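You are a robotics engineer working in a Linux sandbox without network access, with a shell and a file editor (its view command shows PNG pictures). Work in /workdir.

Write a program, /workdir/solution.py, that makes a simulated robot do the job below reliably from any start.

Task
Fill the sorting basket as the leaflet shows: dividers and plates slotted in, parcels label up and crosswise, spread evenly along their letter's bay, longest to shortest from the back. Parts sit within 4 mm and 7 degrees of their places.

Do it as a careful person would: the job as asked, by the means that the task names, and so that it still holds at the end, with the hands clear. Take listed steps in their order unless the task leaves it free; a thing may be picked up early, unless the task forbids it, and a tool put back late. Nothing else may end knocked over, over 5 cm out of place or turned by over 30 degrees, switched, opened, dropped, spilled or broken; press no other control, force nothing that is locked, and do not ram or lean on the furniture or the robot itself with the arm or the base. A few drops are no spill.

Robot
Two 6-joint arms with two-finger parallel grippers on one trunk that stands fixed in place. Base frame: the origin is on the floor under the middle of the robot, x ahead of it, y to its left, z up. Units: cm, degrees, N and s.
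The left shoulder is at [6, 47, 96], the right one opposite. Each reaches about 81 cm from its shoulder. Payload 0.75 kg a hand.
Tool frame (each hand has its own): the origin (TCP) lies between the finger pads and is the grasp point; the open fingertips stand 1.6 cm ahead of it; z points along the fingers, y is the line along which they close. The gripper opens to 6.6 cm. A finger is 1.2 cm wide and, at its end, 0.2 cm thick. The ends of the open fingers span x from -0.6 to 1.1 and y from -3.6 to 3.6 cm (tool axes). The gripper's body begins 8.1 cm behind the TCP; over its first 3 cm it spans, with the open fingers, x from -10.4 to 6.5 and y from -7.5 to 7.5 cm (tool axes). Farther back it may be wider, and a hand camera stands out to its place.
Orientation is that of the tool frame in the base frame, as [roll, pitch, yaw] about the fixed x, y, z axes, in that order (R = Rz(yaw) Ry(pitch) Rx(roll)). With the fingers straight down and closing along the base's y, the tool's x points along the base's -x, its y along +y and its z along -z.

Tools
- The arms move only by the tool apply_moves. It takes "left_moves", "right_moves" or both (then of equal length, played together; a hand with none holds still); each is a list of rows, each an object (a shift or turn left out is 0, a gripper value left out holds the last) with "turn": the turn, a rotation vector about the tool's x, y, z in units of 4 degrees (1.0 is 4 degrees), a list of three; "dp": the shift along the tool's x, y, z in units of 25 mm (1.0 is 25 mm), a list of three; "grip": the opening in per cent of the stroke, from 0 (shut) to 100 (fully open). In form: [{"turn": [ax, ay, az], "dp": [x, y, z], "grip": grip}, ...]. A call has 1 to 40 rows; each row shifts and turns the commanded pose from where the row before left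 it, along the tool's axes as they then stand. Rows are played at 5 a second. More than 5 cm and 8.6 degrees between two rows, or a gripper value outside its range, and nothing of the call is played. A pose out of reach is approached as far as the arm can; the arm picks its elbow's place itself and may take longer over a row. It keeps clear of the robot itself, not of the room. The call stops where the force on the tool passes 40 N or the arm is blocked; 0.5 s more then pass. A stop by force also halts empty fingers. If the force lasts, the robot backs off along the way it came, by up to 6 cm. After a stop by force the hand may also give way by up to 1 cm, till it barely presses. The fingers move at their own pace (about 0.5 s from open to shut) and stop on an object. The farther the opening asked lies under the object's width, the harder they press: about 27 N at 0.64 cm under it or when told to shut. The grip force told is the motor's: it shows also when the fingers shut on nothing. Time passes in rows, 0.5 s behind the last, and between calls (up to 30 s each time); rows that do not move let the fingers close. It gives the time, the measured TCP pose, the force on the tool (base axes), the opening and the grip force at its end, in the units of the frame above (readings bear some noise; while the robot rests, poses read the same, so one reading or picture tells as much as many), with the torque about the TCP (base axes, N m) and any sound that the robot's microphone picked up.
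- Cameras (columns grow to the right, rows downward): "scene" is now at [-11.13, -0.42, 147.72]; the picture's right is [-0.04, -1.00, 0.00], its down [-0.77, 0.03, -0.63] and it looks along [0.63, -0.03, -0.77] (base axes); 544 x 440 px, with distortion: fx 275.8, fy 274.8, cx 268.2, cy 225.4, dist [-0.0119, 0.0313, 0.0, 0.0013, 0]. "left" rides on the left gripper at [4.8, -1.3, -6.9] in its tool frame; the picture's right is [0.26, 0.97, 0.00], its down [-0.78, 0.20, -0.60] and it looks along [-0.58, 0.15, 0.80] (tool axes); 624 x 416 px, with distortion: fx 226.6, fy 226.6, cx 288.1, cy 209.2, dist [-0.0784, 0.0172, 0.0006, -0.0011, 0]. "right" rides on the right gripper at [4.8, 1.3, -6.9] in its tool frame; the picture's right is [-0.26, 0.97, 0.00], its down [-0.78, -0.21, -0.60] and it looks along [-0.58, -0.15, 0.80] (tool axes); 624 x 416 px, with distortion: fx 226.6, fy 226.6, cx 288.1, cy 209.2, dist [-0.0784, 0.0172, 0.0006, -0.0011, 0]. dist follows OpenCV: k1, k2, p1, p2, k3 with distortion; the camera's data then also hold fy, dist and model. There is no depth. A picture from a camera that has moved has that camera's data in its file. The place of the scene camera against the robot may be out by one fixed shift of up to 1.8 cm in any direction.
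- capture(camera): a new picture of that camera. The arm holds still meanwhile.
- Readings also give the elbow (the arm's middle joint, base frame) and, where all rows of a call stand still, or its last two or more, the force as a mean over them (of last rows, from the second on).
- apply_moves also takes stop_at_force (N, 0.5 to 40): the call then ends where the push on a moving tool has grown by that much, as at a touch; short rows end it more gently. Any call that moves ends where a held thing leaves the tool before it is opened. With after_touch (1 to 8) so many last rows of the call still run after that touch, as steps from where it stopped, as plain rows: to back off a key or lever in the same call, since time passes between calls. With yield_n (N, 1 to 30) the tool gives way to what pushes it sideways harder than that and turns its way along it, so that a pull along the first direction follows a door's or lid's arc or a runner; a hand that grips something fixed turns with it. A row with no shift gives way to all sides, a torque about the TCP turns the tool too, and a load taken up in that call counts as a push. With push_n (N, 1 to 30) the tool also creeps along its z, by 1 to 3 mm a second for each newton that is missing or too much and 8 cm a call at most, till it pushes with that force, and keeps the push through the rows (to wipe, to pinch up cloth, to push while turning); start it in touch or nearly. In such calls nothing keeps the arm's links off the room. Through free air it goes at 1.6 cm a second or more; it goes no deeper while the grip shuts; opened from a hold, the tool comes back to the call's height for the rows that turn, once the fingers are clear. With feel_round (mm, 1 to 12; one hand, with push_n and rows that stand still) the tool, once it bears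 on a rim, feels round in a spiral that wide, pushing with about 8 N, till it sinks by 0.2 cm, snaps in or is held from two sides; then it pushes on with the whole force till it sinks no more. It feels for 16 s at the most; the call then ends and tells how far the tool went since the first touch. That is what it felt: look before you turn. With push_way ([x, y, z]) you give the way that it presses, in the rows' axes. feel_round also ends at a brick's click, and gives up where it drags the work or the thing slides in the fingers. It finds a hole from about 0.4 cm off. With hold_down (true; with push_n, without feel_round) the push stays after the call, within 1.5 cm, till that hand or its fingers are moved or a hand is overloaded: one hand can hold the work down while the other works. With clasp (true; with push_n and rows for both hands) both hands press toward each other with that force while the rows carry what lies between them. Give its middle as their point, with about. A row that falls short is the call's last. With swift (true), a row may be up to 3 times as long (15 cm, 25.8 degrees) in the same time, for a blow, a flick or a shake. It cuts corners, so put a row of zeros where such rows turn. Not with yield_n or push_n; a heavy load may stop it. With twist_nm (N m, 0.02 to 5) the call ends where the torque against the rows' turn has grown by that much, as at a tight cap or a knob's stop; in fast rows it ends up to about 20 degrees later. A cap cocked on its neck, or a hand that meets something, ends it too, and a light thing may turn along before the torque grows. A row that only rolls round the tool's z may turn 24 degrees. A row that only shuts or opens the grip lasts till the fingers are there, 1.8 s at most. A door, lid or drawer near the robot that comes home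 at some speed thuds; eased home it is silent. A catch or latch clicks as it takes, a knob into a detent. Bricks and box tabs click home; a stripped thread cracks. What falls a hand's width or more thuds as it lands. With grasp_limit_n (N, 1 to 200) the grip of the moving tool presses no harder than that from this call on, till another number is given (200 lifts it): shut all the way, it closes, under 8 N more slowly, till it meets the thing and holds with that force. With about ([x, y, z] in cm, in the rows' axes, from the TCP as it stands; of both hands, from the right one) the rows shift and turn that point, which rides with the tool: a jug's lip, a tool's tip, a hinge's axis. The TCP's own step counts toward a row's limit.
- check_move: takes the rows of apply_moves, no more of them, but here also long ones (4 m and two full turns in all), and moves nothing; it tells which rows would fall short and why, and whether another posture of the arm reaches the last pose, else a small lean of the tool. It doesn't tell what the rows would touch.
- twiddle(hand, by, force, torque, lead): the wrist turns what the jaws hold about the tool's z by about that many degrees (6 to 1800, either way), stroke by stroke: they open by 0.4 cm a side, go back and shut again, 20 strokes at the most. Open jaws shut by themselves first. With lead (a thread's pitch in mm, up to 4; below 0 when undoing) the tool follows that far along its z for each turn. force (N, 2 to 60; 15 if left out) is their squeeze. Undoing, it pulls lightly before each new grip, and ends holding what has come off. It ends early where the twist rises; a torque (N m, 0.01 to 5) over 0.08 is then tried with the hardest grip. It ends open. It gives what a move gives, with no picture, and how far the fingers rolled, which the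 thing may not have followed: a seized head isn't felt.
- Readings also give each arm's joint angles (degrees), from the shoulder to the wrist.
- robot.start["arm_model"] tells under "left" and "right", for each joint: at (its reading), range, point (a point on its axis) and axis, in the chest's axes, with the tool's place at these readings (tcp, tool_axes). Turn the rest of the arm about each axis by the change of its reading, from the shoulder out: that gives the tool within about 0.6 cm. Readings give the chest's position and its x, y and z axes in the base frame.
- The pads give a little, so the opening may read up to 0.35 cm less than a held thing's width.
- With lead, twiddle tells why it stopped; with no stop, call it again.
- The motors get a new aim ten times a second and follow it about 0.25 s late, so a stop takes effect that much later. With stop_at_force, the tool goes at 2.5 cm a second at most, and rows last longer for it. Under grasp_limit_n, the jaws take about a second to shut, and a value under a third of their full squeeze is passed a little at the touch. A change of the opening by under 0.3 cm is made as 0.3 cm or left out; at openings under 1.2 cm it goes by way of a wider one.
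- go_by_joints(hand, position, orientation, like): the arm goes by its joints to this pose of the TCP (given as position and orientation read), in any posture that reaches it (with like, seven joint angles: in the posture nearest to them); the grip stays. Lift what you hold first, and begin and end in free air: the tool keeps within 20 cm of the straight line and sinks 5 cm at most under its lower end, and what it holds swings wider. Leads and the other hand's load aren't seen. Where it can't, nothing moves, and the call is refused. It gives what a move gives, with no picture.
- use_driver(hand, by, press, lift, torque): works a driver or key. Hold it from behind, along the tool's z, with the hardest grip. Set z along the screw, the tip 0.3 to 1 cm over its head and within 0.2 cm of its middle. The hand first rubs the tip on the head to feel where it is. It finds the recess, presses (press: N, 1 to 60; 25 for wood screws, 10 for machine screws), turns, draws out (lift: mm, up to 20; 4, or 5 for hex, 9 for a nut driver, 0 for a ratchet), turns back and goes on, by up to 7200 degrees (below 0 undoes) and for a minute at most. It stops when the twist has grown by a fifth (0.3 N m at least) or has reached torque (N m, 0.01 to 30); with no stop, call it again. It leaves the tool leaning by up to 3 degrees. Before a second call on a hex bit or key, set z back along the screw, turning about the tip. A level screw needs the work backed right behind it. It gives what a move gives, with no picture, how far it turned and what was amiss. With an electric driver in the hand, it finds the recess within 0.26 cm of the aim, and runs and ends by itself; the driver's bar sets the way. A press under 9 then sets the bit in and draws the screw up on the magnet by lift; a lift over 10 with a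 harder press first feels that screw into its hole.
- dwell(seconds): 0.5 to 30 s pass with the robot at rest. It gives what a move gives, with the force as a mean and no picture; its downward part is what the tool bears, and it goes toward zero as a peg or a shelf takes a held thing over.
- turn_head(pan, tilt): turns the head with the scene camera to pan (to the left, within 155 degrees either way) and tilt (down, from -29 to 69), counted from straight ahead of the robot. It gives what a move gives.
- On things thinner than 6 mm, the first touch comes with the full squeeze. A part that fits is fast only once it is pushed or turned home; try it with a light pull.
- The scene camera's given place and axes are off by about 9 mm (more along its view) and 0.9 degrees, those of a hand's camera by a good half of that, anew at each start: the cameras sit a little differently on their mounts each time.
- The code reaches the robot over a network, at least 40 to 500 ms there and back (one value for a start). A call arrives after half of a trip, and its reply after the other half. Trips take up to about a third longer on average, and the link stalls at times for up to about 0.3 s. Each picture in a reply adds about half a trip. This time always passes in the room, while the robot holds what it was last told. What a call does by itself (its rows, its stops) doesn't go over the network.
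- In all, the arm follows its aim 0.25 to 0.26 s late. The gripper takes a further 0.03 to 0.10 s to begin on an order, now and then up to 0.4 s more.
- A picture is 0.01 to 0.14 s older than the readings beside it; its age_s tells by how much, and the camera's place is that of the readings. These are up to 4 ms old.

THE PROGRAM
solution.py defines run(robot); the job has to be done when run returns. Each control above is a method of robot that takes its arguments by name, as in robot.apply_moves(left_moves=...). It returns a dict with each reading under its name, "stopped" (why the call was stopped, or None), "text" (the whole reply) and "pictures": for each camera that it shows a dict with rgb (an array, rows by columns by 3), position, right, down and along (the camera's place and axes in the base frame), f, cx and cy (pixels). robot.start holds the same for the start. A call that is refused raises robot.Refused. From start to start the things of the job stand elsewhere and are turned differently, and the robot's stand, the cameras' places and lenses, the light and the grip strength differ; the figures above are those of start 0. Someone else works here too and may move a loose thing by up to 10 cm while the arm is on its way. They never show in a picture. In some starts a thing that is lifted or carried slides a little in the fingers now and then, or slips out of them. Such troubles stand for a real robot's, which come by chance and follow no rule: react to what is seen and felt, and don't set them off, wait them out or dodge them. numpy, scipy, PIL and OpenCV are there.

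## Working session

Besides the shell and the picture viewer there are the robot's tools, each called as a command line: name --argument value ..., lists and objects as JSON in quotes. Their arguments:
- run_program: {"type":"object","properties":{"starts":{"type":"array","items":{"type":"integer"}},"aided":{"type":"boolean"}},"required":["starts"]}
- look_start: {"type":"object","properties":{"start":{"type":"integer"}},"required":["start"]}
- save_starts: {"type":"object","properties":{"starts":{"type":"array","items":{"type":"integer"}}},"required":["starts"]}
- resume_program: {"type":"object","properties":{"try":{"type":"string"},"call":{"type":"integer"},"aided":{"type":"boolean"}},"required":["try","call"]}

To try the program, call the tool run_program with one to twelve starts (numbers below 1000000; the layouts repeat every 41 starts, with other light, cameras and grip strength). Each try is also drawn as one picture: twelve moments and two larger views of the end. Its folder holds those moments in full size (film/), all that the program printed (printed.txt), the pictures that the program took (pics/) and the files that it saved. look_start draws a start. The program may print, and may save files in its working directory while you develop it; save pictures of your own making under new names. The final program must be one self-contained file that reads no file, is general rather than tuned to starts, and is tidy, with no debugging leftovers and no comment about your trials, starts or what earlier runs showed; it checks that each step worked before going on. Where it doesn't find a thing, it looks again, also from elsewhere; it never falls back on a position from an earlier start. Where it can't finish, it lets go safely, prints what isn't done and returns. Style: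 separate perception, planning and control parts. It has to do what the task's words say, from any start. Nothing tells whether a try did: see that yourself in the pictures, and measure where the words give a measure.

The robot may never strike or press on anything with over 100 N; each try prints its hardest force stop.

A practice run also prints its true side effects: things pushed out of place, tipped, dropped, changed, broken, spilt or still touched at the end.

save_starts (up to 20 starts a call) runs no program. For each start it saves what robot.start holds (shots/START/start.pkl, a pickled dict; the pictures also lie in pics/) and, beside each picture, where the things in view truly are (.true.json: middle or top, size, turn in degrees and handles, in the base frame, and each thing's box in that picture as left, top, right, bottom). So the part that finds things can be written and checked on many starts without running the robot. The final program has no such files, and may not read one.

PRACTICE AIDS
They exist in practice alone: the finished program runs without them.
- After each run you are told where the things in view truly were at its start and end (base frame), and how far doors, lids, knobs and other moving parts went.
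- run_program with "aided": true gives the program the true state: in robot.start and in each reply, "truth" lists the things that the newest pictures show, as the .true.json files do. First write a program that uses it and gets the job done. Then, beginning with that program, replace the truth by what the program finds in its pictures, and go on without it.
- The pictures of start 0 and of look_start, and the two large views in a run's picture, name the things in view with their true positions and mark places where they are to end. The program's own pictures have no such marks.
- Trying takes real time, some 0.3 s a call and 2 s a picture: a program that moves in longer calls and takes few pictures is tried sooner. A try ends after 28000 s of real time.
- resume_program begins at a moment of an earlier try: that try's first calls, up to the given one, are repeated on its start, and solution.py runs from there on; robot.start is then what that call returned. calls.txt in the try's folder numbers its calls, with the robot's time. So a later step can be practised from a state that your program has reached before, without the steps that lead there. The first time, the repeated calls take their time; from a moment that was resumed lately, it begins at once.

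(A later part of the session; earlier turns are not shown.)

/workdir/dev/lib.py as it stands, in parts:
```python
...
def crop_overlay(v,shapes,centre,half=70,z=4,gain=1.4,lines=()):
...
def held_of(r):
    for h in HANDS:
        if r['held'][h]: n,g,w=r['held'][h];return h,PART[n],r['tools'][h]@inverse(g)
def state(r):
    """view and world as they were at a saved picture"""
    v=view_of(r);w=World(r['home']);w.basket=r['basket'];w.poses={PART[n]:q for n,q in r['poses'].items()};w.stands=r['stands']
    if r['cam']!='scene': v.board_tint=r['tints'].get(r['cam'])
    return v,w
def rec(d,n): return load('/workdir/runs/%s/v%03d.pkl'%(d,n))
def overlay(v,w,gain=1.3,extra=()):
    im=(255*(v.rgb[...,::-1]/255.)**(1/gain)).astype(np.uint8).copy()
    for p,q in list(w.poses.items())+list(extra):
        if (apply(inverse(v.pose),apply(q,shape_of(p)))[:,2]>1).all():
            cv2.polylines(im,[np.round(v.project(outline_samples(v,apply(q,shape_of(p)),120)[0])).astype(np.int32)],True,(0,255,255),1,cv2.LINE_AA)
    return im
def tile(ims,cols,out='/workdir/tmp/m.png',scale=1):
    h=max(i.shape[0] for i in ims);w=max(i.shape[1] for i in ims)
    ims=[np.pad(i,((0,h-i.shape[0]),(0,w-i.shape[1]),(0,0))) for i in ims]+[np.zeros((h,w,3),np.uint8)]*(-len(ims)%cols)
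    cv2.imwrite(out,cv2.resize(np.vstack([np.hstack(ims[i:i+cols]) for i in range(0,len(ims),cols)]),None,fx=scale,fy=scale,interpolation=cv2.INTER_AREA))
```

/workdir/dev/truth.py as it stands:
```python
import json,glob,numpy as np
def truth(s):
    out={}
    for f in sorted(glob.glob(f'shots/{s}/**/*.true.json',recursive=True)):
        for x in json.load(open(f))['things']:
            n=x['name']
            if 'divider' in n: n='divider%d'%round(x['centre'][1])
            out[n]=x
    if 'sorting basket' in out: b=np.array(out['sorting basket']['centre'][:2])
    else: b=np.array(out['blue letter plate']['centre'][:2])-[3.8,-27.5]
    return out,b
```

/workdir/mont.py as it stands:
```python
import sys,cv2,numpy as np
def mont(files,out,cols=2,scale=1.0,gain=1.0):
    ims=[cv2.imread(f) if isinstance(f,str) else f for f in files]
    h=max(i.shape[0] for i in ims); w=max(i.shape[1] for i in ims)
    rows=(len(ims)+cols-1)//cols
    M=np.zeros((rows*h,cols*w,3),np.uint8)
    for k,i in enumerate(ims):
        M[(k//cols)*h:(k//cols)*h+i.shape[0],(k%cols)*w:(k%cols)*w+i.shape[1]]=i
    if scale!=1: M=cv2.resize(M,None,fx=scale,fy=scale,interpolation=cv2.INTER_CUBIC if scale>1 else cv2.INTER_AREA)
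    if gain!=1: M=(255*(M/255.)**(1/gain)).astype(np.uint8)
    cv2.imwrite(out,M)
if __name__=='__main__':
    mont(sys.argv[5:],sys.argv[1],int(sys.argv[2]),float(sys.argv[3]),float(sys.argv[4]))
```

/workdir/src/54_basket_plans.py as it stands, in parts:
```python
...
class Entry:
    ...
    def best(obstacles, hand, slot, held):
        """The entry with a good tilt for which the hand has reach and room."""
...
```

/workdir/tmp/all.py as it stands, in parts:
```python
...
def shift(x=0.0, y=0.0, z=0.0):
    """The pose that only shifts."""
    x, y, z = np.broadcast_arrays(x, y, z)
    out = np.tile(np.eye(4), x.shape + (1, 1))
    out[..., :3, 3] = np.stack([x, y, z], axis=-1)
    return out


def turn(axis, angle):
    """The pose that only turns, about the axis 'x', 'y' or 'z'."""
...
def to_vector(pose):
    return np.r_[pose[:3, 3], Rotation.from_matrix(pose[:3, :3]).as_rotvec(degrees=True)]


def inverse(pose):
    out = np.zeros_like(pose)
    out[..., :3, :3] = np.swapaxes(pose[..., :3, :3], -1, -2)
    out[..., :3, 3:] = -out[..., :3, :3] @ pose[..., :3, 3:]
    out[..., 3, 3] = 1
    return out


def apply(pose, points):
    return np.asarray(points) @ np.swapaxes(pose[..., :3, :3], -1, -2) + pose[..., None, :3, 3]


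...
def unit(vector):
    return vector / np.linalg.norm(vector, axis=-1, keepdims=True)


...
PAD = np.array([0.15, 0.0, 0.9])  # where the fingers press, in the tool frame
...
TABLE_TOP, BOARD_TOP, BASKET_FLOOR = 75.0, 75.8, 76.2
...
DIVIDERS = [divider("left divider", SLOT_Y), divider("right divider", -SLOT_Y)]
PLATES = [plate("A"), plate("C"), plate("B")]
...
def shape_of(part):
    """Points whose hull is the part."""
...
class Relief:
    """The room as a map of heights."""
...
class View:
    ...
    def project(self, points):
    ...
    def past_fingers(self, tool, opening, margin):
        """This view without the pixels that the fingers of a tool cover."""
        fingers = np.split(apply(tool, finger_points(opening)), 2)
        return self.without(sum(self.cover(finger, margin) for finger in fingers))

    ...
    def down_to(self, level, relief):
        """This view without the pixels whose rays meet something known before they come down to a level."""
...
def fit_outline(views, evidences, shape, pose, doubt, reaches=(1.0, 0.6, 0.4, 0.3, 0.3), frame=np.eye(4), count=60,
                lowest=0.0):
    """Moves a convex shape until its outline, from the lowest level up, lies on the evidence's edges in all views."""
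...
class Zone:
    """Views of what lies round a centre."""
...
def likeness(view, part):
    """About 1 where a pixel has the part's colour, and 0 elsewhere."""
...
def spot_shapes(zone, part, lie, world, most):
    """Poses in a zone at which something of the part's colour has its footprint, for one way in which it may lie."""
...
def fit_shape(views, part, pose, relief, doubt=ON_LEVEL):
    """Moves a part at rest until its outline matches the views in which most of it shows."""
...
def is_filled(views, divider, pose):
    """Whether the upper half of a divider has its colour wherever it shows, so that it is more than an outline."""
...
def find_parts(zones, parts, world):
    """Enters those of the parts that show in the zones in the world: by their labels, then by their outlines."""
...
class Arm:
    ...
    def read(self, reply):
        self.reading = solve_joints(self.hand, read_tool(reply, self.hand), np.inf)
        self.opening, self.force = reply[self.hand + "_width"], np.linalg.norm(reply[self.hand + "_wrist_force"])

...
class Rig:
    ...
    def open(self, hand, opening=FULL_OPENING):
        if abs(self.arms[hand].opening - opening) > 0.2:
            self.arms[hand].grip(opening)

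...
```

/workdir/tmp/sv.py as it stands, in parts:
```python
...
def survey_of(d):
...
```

```bash
cd /workdir; cp -r src src_023; for s in 26 12; do echo "=== $s"; grep -v "both\|RELOCATE\|    basket" runs/023_start$s/log.txt | cut -c1-125; done
```

```text
=== 26
home [50.84 -3.75] 0.09895750545809909 t=96 real 63 call 32 v14
survey t=138 real 154 call 55 v25 missing []
    stubby parcel truth-est [ 0.03 -0.43  0.58] yaw 0 tilt 17 (est tilt 15)
slide to [-10.84   0.73] t=138 real 154 call 55 v25
left divider t=276 real 263 call 106 v41
 pick right axis y pad [-2.   0.   1.9] lean 20 tip 0 at [ 49.81 -39.64  79.7 ]
  v41 confirm moved 0.09 0 truth-est [-0.11 -0.02 -0.  ] yaw -0 tilt 0 (est tilt 0)
 put right axis y pad [-1.94  0.    1.81] lean 20 tip 0 at [40.07  2.86 80.1 ]
  v42 grip unseen truth-est [ 0.06 -0.14 -0.  ] yaw 0 tilt 1 (est tilt 1)
  tilt 0
  v43 grip unseen truth-est [ 0.06 -0.13  0.05] yaw -0 tilt 0 (est tilt 1)
    sinks 1 True [-0.11 -0.02 -0.09] F [0.4 2.3 0.4] w 0.32
    sinks 1 True [-0.14  0.03  0.2 ] F [0.4 1.7 5.6] w 0.32
  seated [-0.14  0.08 -0.03  0.59 -0.2  -0.12] right
  v44 RESULT left divider +0 [0. 0. 0. 0.] truth-est [-0.06 -0.02 -0.  ] yaw -0 tilt 0 (est tilt 0)
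right divider t=328 real 309 call 137 v45
 pick right axis y pad [0.  0.  1.9] lean 0 tip 0 at [ 49.71 -44.99  79.7 ]
  v45 confirm moved 0.09 0 truth-est [ 0.   -0.05 -0.  ] yaw -0 tilt 0 (est tilt 0)
 put right axis y pad [0.01 0.   1.81] lean 0 tip 0 at [40.12 -8.29 80.1 ]
  v46 grip unseen truth-est [ 0.22 -0.08 -0.03] yaw 0 tilt 1 (est tilt 1)
  tilt 0
  v47 grip unseen truth-est [ 0.11 -0.13 -0.  ] yaw -0 tilt 0 (est tilt 0)
    sinks 1 True [-0.05 -0.06 -0.1 ] F [-0.5  1.6  1.4] w 0.32
    sinks 1 True [-0.11  0.06  0.21] F [-0.5  0.   8. ] w 0.32
  seated [-0.11  0.06 -0.03  0.    0.14 -0.12] right
  v48 RESULT right divider +0 [0. 0. 0. 0.] truth-est [-0.01 -0.07 -0.  ] yaw -0 tilt 0 (est tilt 0)
plate A t=370 real 343 call 167 v49
 pick right axis y pad [1.  0.  1.7] lean 30 tip 0 at [ 54.73 -31.26  78.55]
  v49 confirm moved 0.05 0 truth-est [-0.03 -0.03 -0.05] yaw -1 tilt 0 (est tilt 0)
 pass handover to left at [ 33.14   0.   101.  ]
  v50 grip unseen truth-est [ 0.14 -0.04  0.01] yaw 0 tilt 0 (est tilt 0)
  v51 offer unseen truth-est [ 0.14 -0.04  0.01] yaw 0 tilt 0 (est tilt 0)
 put left axis y pad [-1.06  0.    0.68] lean 40 tip 0 at [55.21  8.49 89.8 ]
  v52 grip unseen truth-est [ 0.31 -0.06  0.09] yaw -0 tilt 0 (est tilt 0)
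  tilt -16
  v53 offer moved 0.09 0 truth-est [ 0.24 -0.1   0.04] yaw 0 tilt 15 (est tilt 16)
    sinks 1 True [-0.04  0.08  0.12] F [-0.8  0.5  0.9] w 0.31
    sinks 4 True [-0.11  0.06 -0.22] F [-4.7  2.6  0.1] w 0.31
    sinks 1 True [0.07 0.09 0.24] F [-2.8  3.6  4.5] w 0.31
  seated [-0.08  0.09  0.02  0.02 -0.43 -0.14] right
  v56 RESULT plate A +1 [0. 0. 0. 0.] truth-est [ 0.24 -0.15  0.  ] yaw -0 tilt 0 (est tilt 0)
plate C t=452 real 423 call 215 v57
 pick right axis y pad [0.  0.  1.3] lean 20 tip 0 at [ 59.21 -31.24  78.55]
  v57 confirm moved 0.10 0 truth-est [ 0.04 -0.08 -0.05] yaw 1 tilt 0 (est tilt 0)
 put right axis y pad [-0.1   0.    1.19] lean 20 tip 0 at [ 55.31 -13.63  89.8 ]
  v58 grip unseen truth-est [ 0.08 -0.13  0.06] yaw -0 tilt 0 (est tilt 0)
  tilt 16
  v59 offer moved 0.09 2 truth-est [ 0.01 -0.24  0.03] yaw -0 tilt 16 (est tilt 18)
    sinks 1 True [-0.06  0.01 -0.03] F [0.8 1.2 2. ] w 0.31
    sinks 4 True [0.   0.04 0.01] F [-5.7 -3.3 -1.2] w 0.31
    sinks 1 True [ 0.06 -0.06  0.23] F [-1.5 -2.1  6.4] w 0.31
  seated [ 0.06  0.09 -0.01 -0.08  0.04 -0.33] left
  v61 RESULT plate C +0 [0. 0. 0. 0.] truth-est [ 0.18 -0.14  0.  ] yaw -0 tilt 0 (est tilt 0)
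plate B t=512 real 486 call 244 v62
 pick right axis x pad [0.  0.  1.5] lean 40 tip 0 at [ 63.81 -31.22  78.55]
  v62 confirm moved 0.13 0 truth-est [-0.03 -0.11 -0.05] yaw -1 tilt 0 (est tilt 0)
 put right axis x pad [ 0.   -0.09  1.52] lean 40 tip 0 at [55.31 -2.53 89.8 ]
  v63 grip unseen truth-est [0.13 0.03 0.13] yaw -0 tilt 0 (est tilt 0)
  tilt 16
  v64 offer moved 0.06 1 truth-est [ 0.12 -0.04  0.06] yaw -1 tilt 16 (est tilt 16)
    sinks 1 True [ 0.05 -0.01  0.09] F [0.8 1.  0. ] w 3.91
    sinks 4 True [ 0.27 -0.06  0.29] F [-1.9 -2.1 -0.8] w 3.91
    sinks 1 True [ 0.24 -0.13  0.23] F [0.8 0.8 2.1] w 3.91
  seated [ 0.14  0.26 -0.02  0.39 -0.06 -0.08] left
  v66 RESULT plate B +0 [-0.  0.  0.  0.] truth-est [ 0.1  -0.09  0.  ] yaw -0 tilt 0 (est tilt 0)
end t=580 real 553 call 278 v67 drags 0
=== 12
home [41.09 -8.85] 0.01526028270442179 t=106 real 71 call 33 v14
survey t=154 real 170 call 56 v25 missing []
left divider t=154 real 170 call 56 v25
 pick right axis y pad [0.  0.  1.9] lean 0 tip 0 at [ 39.84 -44.79  79.72]
  v25 confirm moved 0.18 0 truth-est [ 0.06  0.12 -0.02] yaw -0 tilt 0 (est tilt 0)
 put right axis y pad [-0.11  0.    1.84] lean 0 tip 0 at [41.08 -3.28 80.1 ]
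  v26 grip unseen truth-est [ 0.09 -0.06  0.1 ] yaw 0 tilt 0 (est tilt 0)
  tilt 0
  v27 grip unseen truth-est [ 0.13 -0.03  0.13] yaw -0 tilt 0 (est tilt 0)
    sinks 1 True [-0.13  0.03 -0.05] F [-0.6 -1.2  0.2] w 0.3
    sinks 1 True [-0.19  0.03  0.16] F [ 0.1  0.5 11.2] w 0.3
  seated [-0.19  0.02 -0.09 -0.01  0.03 -0.03] right
  v28 RESULT left divider +0 [0. 0. 0. 0.] truth-est [-0.1   0.02 -0.  ] yaw -0 tilt 0 (est tilt 0)
right divider t=236 real 234 call 82 v29
 pick right axis y pad [0.  0.  1.9] lean 0 tip 0 at [ 39.91 -50.07  79.7 ]
  v29 confirm moved 0.04 0 truth-est [-0.02  0.07  0.  ] yaw -0 tilt 0 (est tilt 0)
 put right axis y pad [-0.14  0.    1.78] lean 0 tip 0 at [ 41.09 -14.4   80.1 ]
  v30 grip unseen truth-est [0.02 0.03 0.11] yaw 0 tilt 0 (est tilt 0)
  tilt 0
  v31 grip unseen truth-est [0.04 0.   0.09] yaw -0 tilt 0 (est tilt 0)
    sinks 1 True [-0.13 -0.05 -0.06] F [-0.1 -0.6  0.8] w 0.3
    sinks 1 True [-0.16 -0.    0.08] F [ 0.8 -0.5  6.5] w 0.3
  seated [-0.19 -0.04 -0.15 -0.02  0.08  0.08] right
  v32 RESULT right divider +0 [0. 0. 0. 0.] truth-est [-0.12 -0.04 -0.  ] yaw -0 tilt 0 (est tilt 0)
plate A t=281 real 278 call 107 v33
 pick right axis y pad [1.  0.  1.7] lean 60 tip 0 at [ 44.84 -36.4   78.56]
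  v33 confirm moved 0.07 0 truth-est [-0.01  0.04 -0.06] yaw -0 tilt 0 (est tilt 0)
 put right axis y pad [0.96 0.   1.74] lean 60 tip 0 at [56.2   2.34 89.8 ]
  v34 grip unseen truth-est [ 0.03 -0.02  0.01] yaw -0 tilt 0 (est tilt 0)
  tilt 12
  v35 offer moved 0.11 1 truth-est [-0.    0.05  0.04] yaw -0 tilt 12 (est tilt 11)
    sinks 1 True [ 0.01 -0.11  0.09] F [1.4 0.1 3.3] w 0.29
    sinks 4 True [-0.05 -0.21 -0.17] F [-4.3 -4.6  0.6] w 0.29
    sinks 1 True [ 0.06 -0.21  0.26] F [-8.8 -8.   3.2] w 0.29
  seated [ 0.22  0.03  0.02  0.01  0.31 -0.14] left
  v38 RESULT plate A +1 [0. 0. 0. 0.] truth-est [-0.01  0.06  0.  ] yaw -1 tilt 0 (est tilt 0)
plate C t=358 real 351 call 146 v39
 pick right axis y pad [0.  0.  1.3] lean 10 tip 0 at [ 49.35 -36.39  78.55]
  v39 confirm moved 0.03 0 truth-est [ 0.03  0.07 -0.05] yaw -1 tilt 0 (est tilt 0)
 put right axis y pad [0.01 0.   1.28] lean 10 tip 0 at [ 56.05 -20.24  89.8 ]
  v40 grip unseen truth-est [-0.25  0.01  0.09] yaw 0 tilt 0 (est tilt 0)
  tilt 16
  v41 offer moved 0.19 0 truth-est [-0.04  0.03  0.06] yaw 0 tilt 15 (est tilt 15)
    sinks 1 True [-0.01 -0.09 -0.03] F [1.9 0.9 0.7] w 0.29
    sinks 4 True [-0.04 -0.14 -0.05] F [-5.8 -2.4 -0.3] w 0.29
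    sinks 1 True [-0.01 -0.2   0.17] F [-3.8 -2.7  6.5] w 0.29
  seated [ 0.22 -0.06 -0.07 -0.15 -0.02 -0.26] left
  v43 RESULT plate C +0 [0. 0. 0. 0.] truth-est [-0.    0.04  0.  ] yaw 0 tilt 0 (est tilt 0)
plate B t=420 real 411 call 177 v44
 pick right axis y pad [0.  0.  1.3] lean 40 tip 0 at [ 53.94 -36.37  78.55]
  v44 confirm moved 0.08 0 truth-est [-0.07  0.06 -0.05] yaw -0 tilt 0 (est tilt 0)
 put right axis y pad [-0.01  0.    1.27] lean 41 tip 0 at [55.97 -9.21 89.8 ]
  v45 grip unseen truth-est [-0.14  0.03  0.15] yaw 0 tilt 0 (est tilt 0)
  tilt 12
  v46 offer moved 0.23 2 truth-est [-0.07  0.16  0.1 ] yaw -1 tilt 12 (est tilt 10)
    sinks 1 False [0.04 0.08 0.83] F [-2.6 -2.7  8.9] w 0.29
  peck failed [ 1.3  -0.09 -1.19 -0.08 10.8   0.01]
  v47 offer moved 0.09 0 truth-est [-0.13  0.19  0.04] yaw -0 tilt 12 (est tilt 11)
    sinks 1 True [ 0.02 -0.16  0.2 ] F [-1.3 -1.6  5.6] w 0.29
    sinks 4 True [ 0.05 -0.19 -0.13] F [-5.9 -2.6 -1.3] w 0.29
    sinks 1 True [ 0.19 -0.15  0.27] F [ 1.8 -1.2 11.5] w 0.29
  seated [ 0.14  0.2   0.07 -0.29  0.77 -0.34] left
  v49 RESULT plate B +0 [0. 0. 0. 0.] truth-est [0.01 0.05 0.  ] yaw -1 tilt 0 (est tilt 0)
end t=493 real 490 call 220 v50 drags 0
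```

```bash
cd /workdir && for s in 10 4; do echo "=== $s"; grep -v "both\|RELOCATE\|    basket\|confirm\|offer" runs/023_start$s/log.txt | sed 's/truth-est//; s/(est tilt/(/; s/  */ /g' | cut -c1-105; done
```

```text
=== 10
home [56.59 6.88] 1.0333063828268132 t=104 real 67 call 35 v14
survey t=143 real 157 call 58 v25 missing []
slide to [-12.96 -2.23] t=143 real 158 call 58 v25
left divider t=270 real 260 call 105 v41
 pick right axis y pad [-4. 0. 1.9] lean 50 tip 0 at [ 55.93 -29.12 79.7 ]
 pass handover to left at [ 43.85 0. 101. ]
 v42 grip unseen [-0.16 -0.11 -0.22] yaw -164 tilt 41 ( 41)
 put left axis y pad [-0.14 0. 1.97] lean 10 tip 0 at [43.77 10.07 80.1 ]
 v44 grip unseen [ 0.01 -0.13 -0.2 ] yaw 0 tilt 1 ( 1)
 tilt 0
 v45 grip unseen [ 0.06 -0.08 -0.26] yaw 0 tilt 0 ( 0)
 sinks 1 True [-0.11 0.08 -0.19] F [ 0.2 -1. 0.4] w 0.32
 sinks 1 True [-0.15 0.01 0.45] F [ 0.6 0.5 13.7] w 0.32
 seated [-0.16 0. 0.22 -0.31 0.19 -0.16] left
 v46 RESULT left divider +0 [0. 0. 0. 0.] [-0.04 -0.04 -0. ] yaw 0 tilt 0 ( 0)
right divider t=346 real 325 call 148 v47
 pick right axis y pad [-2. 0. 1.9] lean 10 tip 0 at [ 56.01 -34.54 79.7 ]
 put right axis y pad [-2. 0. 1.99] lean 10 tip 0 at [43.94 -1.05 80.1 ]
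 v48 grip unseen [-0.25 -0.23 0.03] yaw 0 tilt 0 ( 0)
 tilt 0
 v49 grip unseen [-0.15 -0.24 0.04] yaw -0 tilt 1 ( 1)
 sinks 1 True [-0.02 -0.02 -0.1 ] F [1.4 3.3 0.5] w 0.32
 sinks 1 True [-0.01 -0.05 0.21] F [-0.2 0.6 7.4] w 0.32
 seated [-0. -0.07 -0.04 -0.23 -0.26 -0. ] right
 v50 RESULT right divider +0 [ 0. -0. 0. 0.] [-0.2 -0.21 -0. ] yaw 0 tilt 0 ( 0)
plate A t=394 real 360 call 177 v51
 pick right axis y pad [1. 0. 1.7] lean 30 tip 0 at [ 60.9 -20.68 78.55]
 pass handover to left at [ 36.85 -6. 101. ]
 v52 grip unseen [-0.19 -0.13 -0.05] yaw 0 tilt 0 ( 0)
 put left axis y pad [-0.99 0. 0.67] lean 40 tip 0 at [58.78 16.02 89.8 ]
 v54 grip unseen [-0.09 0.11 0.07] yaw 0 tilt 0 ( 0)
 tilt -16
 sinks 1 True [-0.04 -0.09 -0.15] F [-2.2 1.1 0.4] w 0.29
 sinks 4 True [ 0.01 -0.04 0.03] F [-4.5 1.5 0. ] w 0.29
 sinks 1 True [0.08 0.08 0.26] F [0.8 1.8 8.5] w 0.29
 seated [-0.07 0.03 0.05 -0.29 -0.54 0.05] right
 v58 RESULT plate A +1 [0. 0. 0. 0.] [-0.07 -0.02 0. ] yaw 0 tilt 0 ( 0)
plate C t=472 real 437 call 219 v59
slide to [-14.93 -4.27] t=472 real 439 call 219 v59
 pick right axis x pad [0. 0. 1.5] lean 30 tip 0 at [ 65.44 -20.5 78.55]
 put right axis x pad [0. 0. 1.56] lean 30 tip 0 at [56.98 -8.58 89.8 ]
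 v72 grip unseen [-0.18 -0.11 0.01] yaw -1 tilt 1 ( 0)
 tilt 16
 sinks 1 True [-0.01 -0.08 -0.02] F [0.5 0.7 1. ] w 3.89
 sinks 4 True [-0.01 0.15 0.07] F [-0.8 -0.6 0.6] w 3.89
 sinks 1 True [0.11 0.03 0.43] F [4.2 3.4 0.5] w 3.89
 seated [-0.04 0.1 0.18 0.01 -0.14 0.62] left
 v76 RESULT plate C +1 [0. 0. 0. 0.] [0.03 0.03 0. ] yaw 0 tilt 0 ( 0)
plate B t=592 real 549 call 294 v77
slide to [-16.93 -4.31] t=592 real 551 call 294 v77
 pick right axis x pad [-0. 0. 1.5] lean 60 tip 0 at [ 70. -20.43 78.56]
 put right axis x pad [ 0. -0.15 1.35] lean 60 tip 0 at [54.82 2.81 89.8 ]
 v88 grip unseen [ 0.06 -0.2 -0.09] yaw -2 tilt 8 ( 0)
 tilt 16
 sinks 1 False [0.09 0.1 0.86] F [-1.1 -0.6 4.9] w 3.89
 peck failed [ 1.33 0.06 -1.18 0.2 15.89 0.71]
 sinks 1 False [0. 0.07 0.85] F [-2.3 -1.1 4.6] w 3.89
 peck failed [ 1.36 -0.1 -1.2 0.22 16.47 0.02]
 sinks 1 True [0.19 0.04 0.37] F [ 1. -0.1 1.7] w 3.89
 sinks 4 True [ 0.3 -0.13 0.07] F [-2.8 -5.9 1.1] w 3.89
 sinks 1 True [ 0.37 -0.19 0.24] F [-2.5 -5.8 0.2] w 3.89
 NOT SEATED [ 0.19 0.59 -0.05 0.71 -0.31 0.1 ] left
 sinks 1 False [0.1 0.04 0.81] F [-2.1 -2.8 6.8] w 3.89
 peck failed [ 1.37 0.25 -1.17 0.27 15.88 0.25]
 sinks 1 True [-0.13 0.16 0.17] F [-0.4 -0.3 1.7] w 3.89
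 sinks 4 True [-0.11 0.19 0.38] F [-5.9 -7.4 2.8] w 3.89
 sinks 1 False [0.25 0.17 0.98] F [-4.3 -6.9 6.1] w 3.89
 sinks 1 False [ 0.1 -0.02 0.8 ] F [-3.6 -3. 7.3] w 3.89
 peck failed [ 1.5 -0.13 -1.23 0.15 15.42 0.49]
 sinks 1 True [-0.03 0.14 0.19] F [-0.2 1. 1.7] w 3.89
 sinks 4 True [-0.04 0.21 0.29] F [-5.2 -6.6 2. ] w 3.89
 sinks 1 False [0.02 0.09 0.85] F [-2.7 -2.7 6.8] w 3.89
 sinks 1 True [0.02 0.01 0.04] F [-2.6 -4.4 1.9] w 3.89
 sinks 4 True [-0.02 0.1 0.13] F [-2.7 -7.2 0.1] w 3.89
 sinks 1 False [0.05 0.06 0.8 ] F [-5.9 -8.6 4. ] w 3.89
 sinks 1 True [ 0.08 -0.11 0.11] F [-1.4 -2.8 2.6] w 3.89
 sinks 4 True [0. 0.05 0.09] F [-3.7 -4.9 1.4] w 3.89
 sinks 1 False [0.07 0.03 0.83] F [-4.2 -5. 4. ] w 3.89
 sinks 1 True [ 0.07 -0.17 0.06] F [-0.8 -0.2 4. ] w 3.89
 sinks 4 True [0.08 0.09 0.06] F [-3.6 -6.2 0.4] w 3.89
 sinks 1 False [ 0.08 -0.02 0.74] F [-1.2 -0.7 9.1] w 3.89
 sinks 1 True [ 0.13 -0.17 -0.05] F [0.4 0.1 2. ] w 3.89
 sinks 4 True [ 0.07 -0. -0.1 ] F [-3.8 -5. 0.3] w 3.89
 sinks 1 True [0.14 0.01 0.58] F [-6.8 -8.5 3.3] w 3.89
 seated [-0.02 -0.19 0.33 0.85 -0.44 0.44] left
 v103 RESULT plate B +1 [ 0. -0. 0. 0.] [0.06 0.02 0. ] yaw 0 tilt 0 ( 0)
end t=848 real 823 call 452 v104 drags 0
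=== 4
home [61.41 1.96] 0.8376872722170494 t=128 real 80 call 35 v14
survey t=173 real 172 call 58 v25 missing ['right divider']
 SEARCH right divider [79.21 2.22 75.8 ] t=173 real 172 call 58 v25
 SEARCHED [ 59.58 -39.43 79.71 -0.01 -0.02 1.01] [ 1.23 0.17 -0.01] yaw -0 tilt 0 ( 0) t=447 real 344 cal
slide to [-12.97 -2.19] t=447 real 344 call 133 v57
left divider t=570 real 431 call 189 v73
slide to [-14.94 -4.22] t=570 real 434 call 189 v73
 pick right axis y pad [-2. 0. 1.9] lean 30 tip 0 at [ 60.97 -33.99 79.7 ]
 put right axis y pad [-1.98 0. 1.86] lean 30 tip 0 at [46.33 3.14 80.1 ]
 v86 grip unseen [-0.14 0.01 0.01] yaw 0 tilt 0 ( 0)
 tilt 0
 v87 grip unseen [-0.1 0.01 0.04] yaw -0 tilt 0 ( 0)
 sinks 1 True [ 0.06 -0. -0.07] F [ 3.3 7. -0.8] w 0.31
 sinks 1 True [0.26 0.08 0.18] F [-0.6 -1.4 6.7] w 0.31
 seated [ 0.38 0.07 0.11 -0.07 0.2 -0.03] right
 v88 RESULT left divider +0 [0. 0. 0. 0.] [ 0.24 0.03 -0. ] yaw -0 tilt 0 ( 0)
right divider t=707 real 550 call 262 v89
 pick right axis y pad [-2. 0. 1.9] lean 0 tip 0 at [ 59.58 -39.43 79.71]
 put right axis y pad [-1.89 0. 2.04] lean 0 tip 0 at [46.59 -8.02 80.1 ]
 v90 grip unseen [1.33 0.03 0.05] yaw 0 tilt 0 ( 0)
 tilt 0
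 v91 grip unseen [1.29 0.08 0.07] yaw 0 tilt 0 ( 0)
 sinks 1 True [-0.08 0.09 -0.24] F [-0.6 1.3 1.8] w 0.31
 sinks 1 True [-0.21 0.2 0.12] F [-2.4 -0.2 13.5] w 0.31
 seated [-0.23 0.25 -0.14 0.07 0.23 0.78] right
 v92 RESULT right divider +0 [0. 0. 0. 0.] [ 0.34 0.05 -0. ] yaw -0 tilt 0 ( 0)
plate A t=750 real 586 call 287 v93
slide to [-17.03 1.75] t=750 real 590 call 287 v93
 pick right axis x pad [0. 0. 1.5] lean 40 tip 0 at [ 65.64 -25.45 78.55]
 put right axis x pad [0. 0.02 1.5 ] lean 40 tip 0 at [59.78 -6.76 89.8 ]
 v106 grip unseen [-0.03 0.32 0.06] yaw 0 tilt 1 ( 0)
 tilt 16
 sinks 1 True [ 0.05 -0.04 0.06] F [1.2 1.2 1.4] w 3.88
 sinks 4 True [ 0.13 -0.15 0.04] F [-5.4 -5.1 0.7] w 3.88
 sinks 1 True [ 0.22 -0.26 0.24] F [-3.4 -3.1 3.8] w 3.88
 seated [ 0.22 0.26 0.23 0.01 0. -0.43] left
 v109 RESULT plate A +0 [22.34 0. 0. 0. ] [ 0.08 -0.02 0. ] yaw 0 tilt 0 ( 0)
 pick right axis y pad [1. 0. 1.7] lean 60 tip 0 at [59.96 -6.74 89.8 ]
 pass handover to left at [ 37. -6. 101.]
 v111 grip unseen [-0.12 -0.07 0.1 ] yaw -0 tilt 0 ( 0)
 put left axis y pad [-1.02 0. 0.71] lean 40 tip 0 at [59.19 15.61 89.8 ]
 v113 grip unseen [-0.07 0.01 0.25] yaw -0 tilt 0 ( 0)
 tilt -16
 sinks 1 True [-0. 0.13 -0.31] F [-5.3 2.2 1.5] w 0.27
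 sinks 4 True [-0.01 -0. -0.2 ] F [-3.8 1.6 0.5] w 0.27
 sinks 1 True [0.01 0.05 0.23] F [1.5 2.1 5.3] w 0.27
 seated [-0.06 0.05 0. 0.24 -0.4 0.01] right
 v117 RESULT plate A +1 [-0. 0. 0. 0.] [0.06 0.01 0. ] yaw -0 tilt 0 ( 0)
plate C t=989 real 807 call 402 v118
 pick right axis x pad [0. 0. 1.5] lean 40 tip 0 at [ 70.12 -25.44 78.55]
 put right axis x pad [0. 0.23 1.86] lean 40 tip 0 at [60.1 -6.6 89.8]
 v119 grip unseen [0.02 0.17 0.18] yaw 2 tilt 4 ( 0)
 tilt 16
 sinks 1 False [0.29 0.15 0.67] F [-2.4 -1.3 5.9] w 3.91
 peck failed [ 1.21 0.17 -1.07 -1.77 16.5 0.41]
 sinks 1 True [0.22 0.11 0.13] F [-0.5 0.1 1. ] w 3.91
 sinks 4 True [0.28 0.06 0.15] F [-6.1 -5.2 0.1] w 3.91
 sinks 1 True [ 0.34 -0.09 0.46] F [ 4.3 4.3 -0.1] w 3.91
 seated [ 0.07 0.28 0.21 0.62 0.35 -0.12] left
 v123 RESULT plate C +0 [0. 0. 0. 0.] [ 0.02 -0.04 0. ] yaw -0 tilt 0 ( 0)
plate B t=1084 real 902 call 450 v124
slide to [-16.97 -2.25] t=1084 real 903 call 450 v124
 pick right axis x pad [-0. 0. 1.5] lean 60 tip 0 at [ 74.71 -25.37 78.55]
 put right axis x pad [0. 0.07 1.61] lean 60 tip 0 at [59.64 0.02 89.8 ]
 v133 grip unseen [-0.12 0.01 -0.01] yaw -1 tilt 1 ( 0)
 tilt 16
 sinks 1 True [ 0.12 0. -0.07] F [-2.7 -0.4 0.6] w 3.88
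 sinks 4 True [0.12 0.05 0.15] F [-1.5 -3.8 1.5] w 3.88
 sinks 1 False [ 0.19 -0. 0.72] F [-3.7 -4.4 3. ] w 3.88
 sinks 1 True [0.11 0.02 0.07] F [-0.4 1.5 0.8] w 3.88
 sinks 4 True [ 0.15 -0.02 0.21] F [-5. -7.1 1.7] w 3.88
 sinks 1 True [ 0.21 -0.01 0.35] F [-4.1 -5.9 3.8] w 3.88
 seated [-0.1 0.38 0.36 0.42 -0.79 0.92] left
 v138 RESULT plate B +1 [-0. 0. 0. 0.] [0.07 0.04 0. ] yaw -1 tilt 0 ( 0)
end t=1255 real 1063 call 528 v139 drags 0
```

```bash
cd /workdir && sed -n '/^plate B/,$p' runs/023_start10/log.txt | grep "offer\|confirm\|grip\|basket" | sed 's/truth-est//; s/(est tilt/(/; s/  */ /g' | cut -c1-105 | tail -32; cat > tmp/sv9.py <<'E'
exec(open('/workdir/tmp/sv.py').read().split('if __name__')[0])
w,zones,T=survey_of('/workdir/runs/023_start4');find_parts(zones,PLATES,w);p=DIVIDERS[0];z=zones[0]
for it in range(2):
    relief=Relief(w);bare=Zone([v.down_to(BASKET_FLOOR+.6,relief) for v in z.views],z.centre,z.radius);best=None
    for q in spot_shapes(bare,p,np.eye(4),w,5):
        f=fit_shape(z.views,p,q,relief);e=min([(T[k]-f.pose)[:2,3] for k in DIVIDERS],key=np.linalg.norm)
        print(it,q[:2,3],e,'s%.2f v%.2f'%(f.score,f.seen),is_filled(bare.views,p,f.pose))
        if best is None or f.score>best.score: best=f
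    w.poses[p]=best.pose
for k in DIVIDERS:
    f=fit_shape(z.views,p,T[k],Relief(w,without=p));print('true',T[k][:2,3],(T[k]-f.pose)[:2,3],f.score,f.seen)
w.poses={k:T[k] for k in DIVIDERS}
tile([overlay(v,w) for v in z.views],3,scale=.8)
E
python3 tmp/sv9.py
```

```text
 basket [-0.03 0.08 0.06] [-14.82 -4.46] -0.26
 basket [ 0.03 0.12 -0.09] [-14.8 -4.34] -0.35
 v87 confirm moved 0.17 0 [ 0.06 0.07 -0.04] yaw -1 tilt 0 ( 0)
 v88 grip unseen [ 0.06 -0.2 -0.09] yaw -2 tilt 8 ( 0)
 basket unseen [-16.87 -4.38] 0.15
 v89 offer unseen [ 0.17 -0.05 0.03] yaw -1 tilt 18 ( 16)
 v90 offer unseen [ 0.13 -0.08 0.08] yaw -1 tilt 18 ( 16)
 v91 offer unseen [ 0.18 -0.06 0.14] yaw -2 tilt 18 ( 16)
 v93 offer unseen [ 0.04 -0.19 -0. ] yaw -1 tilt 9 ( 1)
 v94 offer unseen [ 0.17 -0.13 -0.02] yaw -1 tilt 18 ( 16)
 v95 offer unseen [ 0.08 -0.17 -0.02] yaw -1 tilt 9 ( 2)
 basket [0.48 0.02 0.09] [-16.39 -4.38] 0.14
 v96 offer unseen [ 0.1 -0.08 0.15] yaw -1 tilt 17 ( 15)
 v97 offer unseen [ 0.01 -0.18 -0.04] yaw -1 tilt 8 ( 1)
 v98 offer unseen [ 0.06 -0.17 0.05] yaw -1 tilt 7 ( 1)
 v99 offer unseen [-0.02 -0.12 -0.05] yaw -1 tilt 7 ( 1)
 v100 offer unseen [ 0.04 -0.17 0.27] yaw -1 tilt 7 ( 1)
 basket unseen [-16.27 -4.65] -1.14
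0 [ 61.01 -34.15] [-0.24 -0.06] s0.91 v0.67 True
0 [ 61.01 -39.25] [-0.26  0.11] s0.87 v0.35 True
1 [ 61.01 -39.25] [-0.26  0.11] s0.87 v0.35 True
true [ 60.73 -34.05] [-0.07 -0.05] 0.8919983815096898 0.6687898089171974
true [ 60.81 -39.25] [0.13 0.11] 0.9021547778110687 0.34177215189873417
```

View /workdir/tmp/m.png

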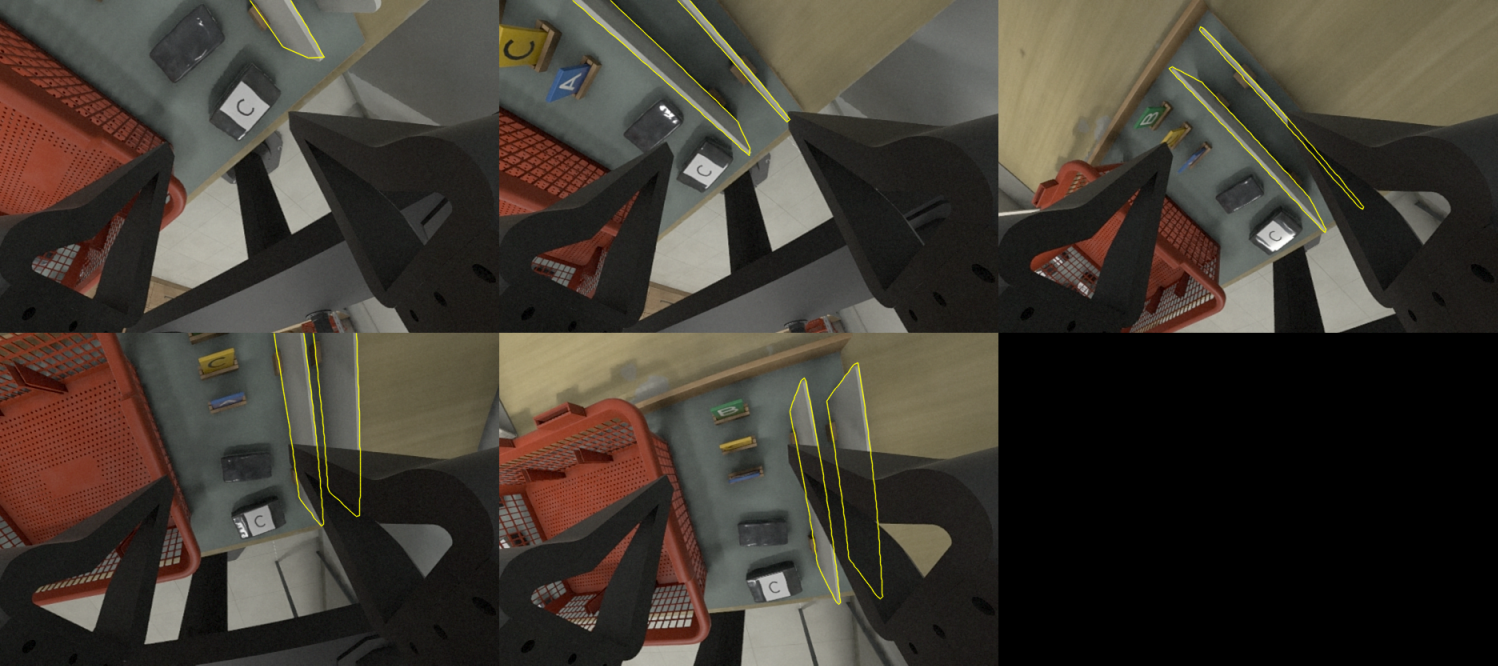

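```bash
cd /workdir && cat > tmp/sv9.py <<'E'
exec(open('/workdir/dev/lib.py').read())
ims=[]
for d,ns in (('023_start4',(55,56)),):
    w2=state(rec(d,ns[-1]+1))[1]
    for n in ns:
        v,w=state(rec(d,n));ims.append(overlay(v,w2))
    v,w=state(rec(d,89));ims.append(overlay(v,w))
d='023_start10'
for n in (89,93,98):
    r=rec(d,n);v,w=state(r);h,p,q=held_of(r)
    ims.append(crop_overlay(v,[(apply(q,shape_of(p)),(0,255,255))],q[:3,3],half=52,z=4))
    vv=v.past_fingers(r['tools'][h],r['opening'][h],2);pad=r['tools'][h]@shift(*PAD);shape=apply(inverse(pad)@q,shape_of(p))
    print(n,unit((q-v.pose)[:3,3])@q[:3,:3],[(round(f.score,2),round(f.seen,2),to_vector(inverse(pad)@f.pose).round(1)) for f in [fit_outline([vv],[likeness(vv,p)],shape,pad@turn('y',s),(.2,.2,.2,3,6,3),(.7,.5,.4,.3,.3,.3),r['tools'][h],count=80) for s in (0,12,-12)]])
    ims[-1]=np.hstack([ims[-1],cv2.resize(cv2.cvtColor((cv2.getRectSubPix(likeness(vv,p)*vv.free*.8+.2*(1-vv.free),(104,104),tuple(v.project(q[None,:3,3])[0]))*255).astype(np.uint8),cv2.COLOR_GRAY2BGR),(208,416))])
tile(ims,3,scale=.85)
E
sed -i 's/likeness(vv,p)\*vv.free\*.8+.2\*(1-vv.free)/np.float32(likeness(vv,p)*vv.free*.8+.2*(1-vv.free))/' tmp/sv9.py; python3 tmp/sv9.py
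```

```text
89 [ 0.9   0.36 -0.24] [(np.float64(0.45), np.float64(0.48), array([-0.1, -0. ,  0. , -0. , -5. ,  0.6])), (np.float64(0.0), np.float64(0.5), array([-0.,  0.,  0.,  0., 12.,  0.])), (np.float64(0.54), np.float64(0.46), array([-0. , -0.1, -0.1, -0.2, -9.4, -0.7]))]
93 [ 0.79  0.38 -0.48] [(np.float64(0.37), np.float64(0.35), array([-0. ,  0. ,  0. , -0.1, -2.2,  0.3])), (np.float64(0.04), np.float64(0.41), array([-0. ,  0. ,  0. ,  0.2, 11.1,  0.3])), (np.float64(0.53), np.float64(0.31), array([ 0. , -0.1, -0.1, -0.3, -8.2, -1.2]))]
98 [ 0.8   0.36 -0.48] [(np.float64(0.41), np.float64(0.35), array([ 0. , -0. , -0. , -0.1, -1.4,  0.1])), (np.float64(0.06), np.float64(0.44), array([-0. ,  0. ,  0.1,  0.3, 10.2,  0.5])), (np.float64(0.51), np.float64(0.31), array([ 0.1, -0.1, -0.1, -0.3, -6.9, -1.2]))]
```

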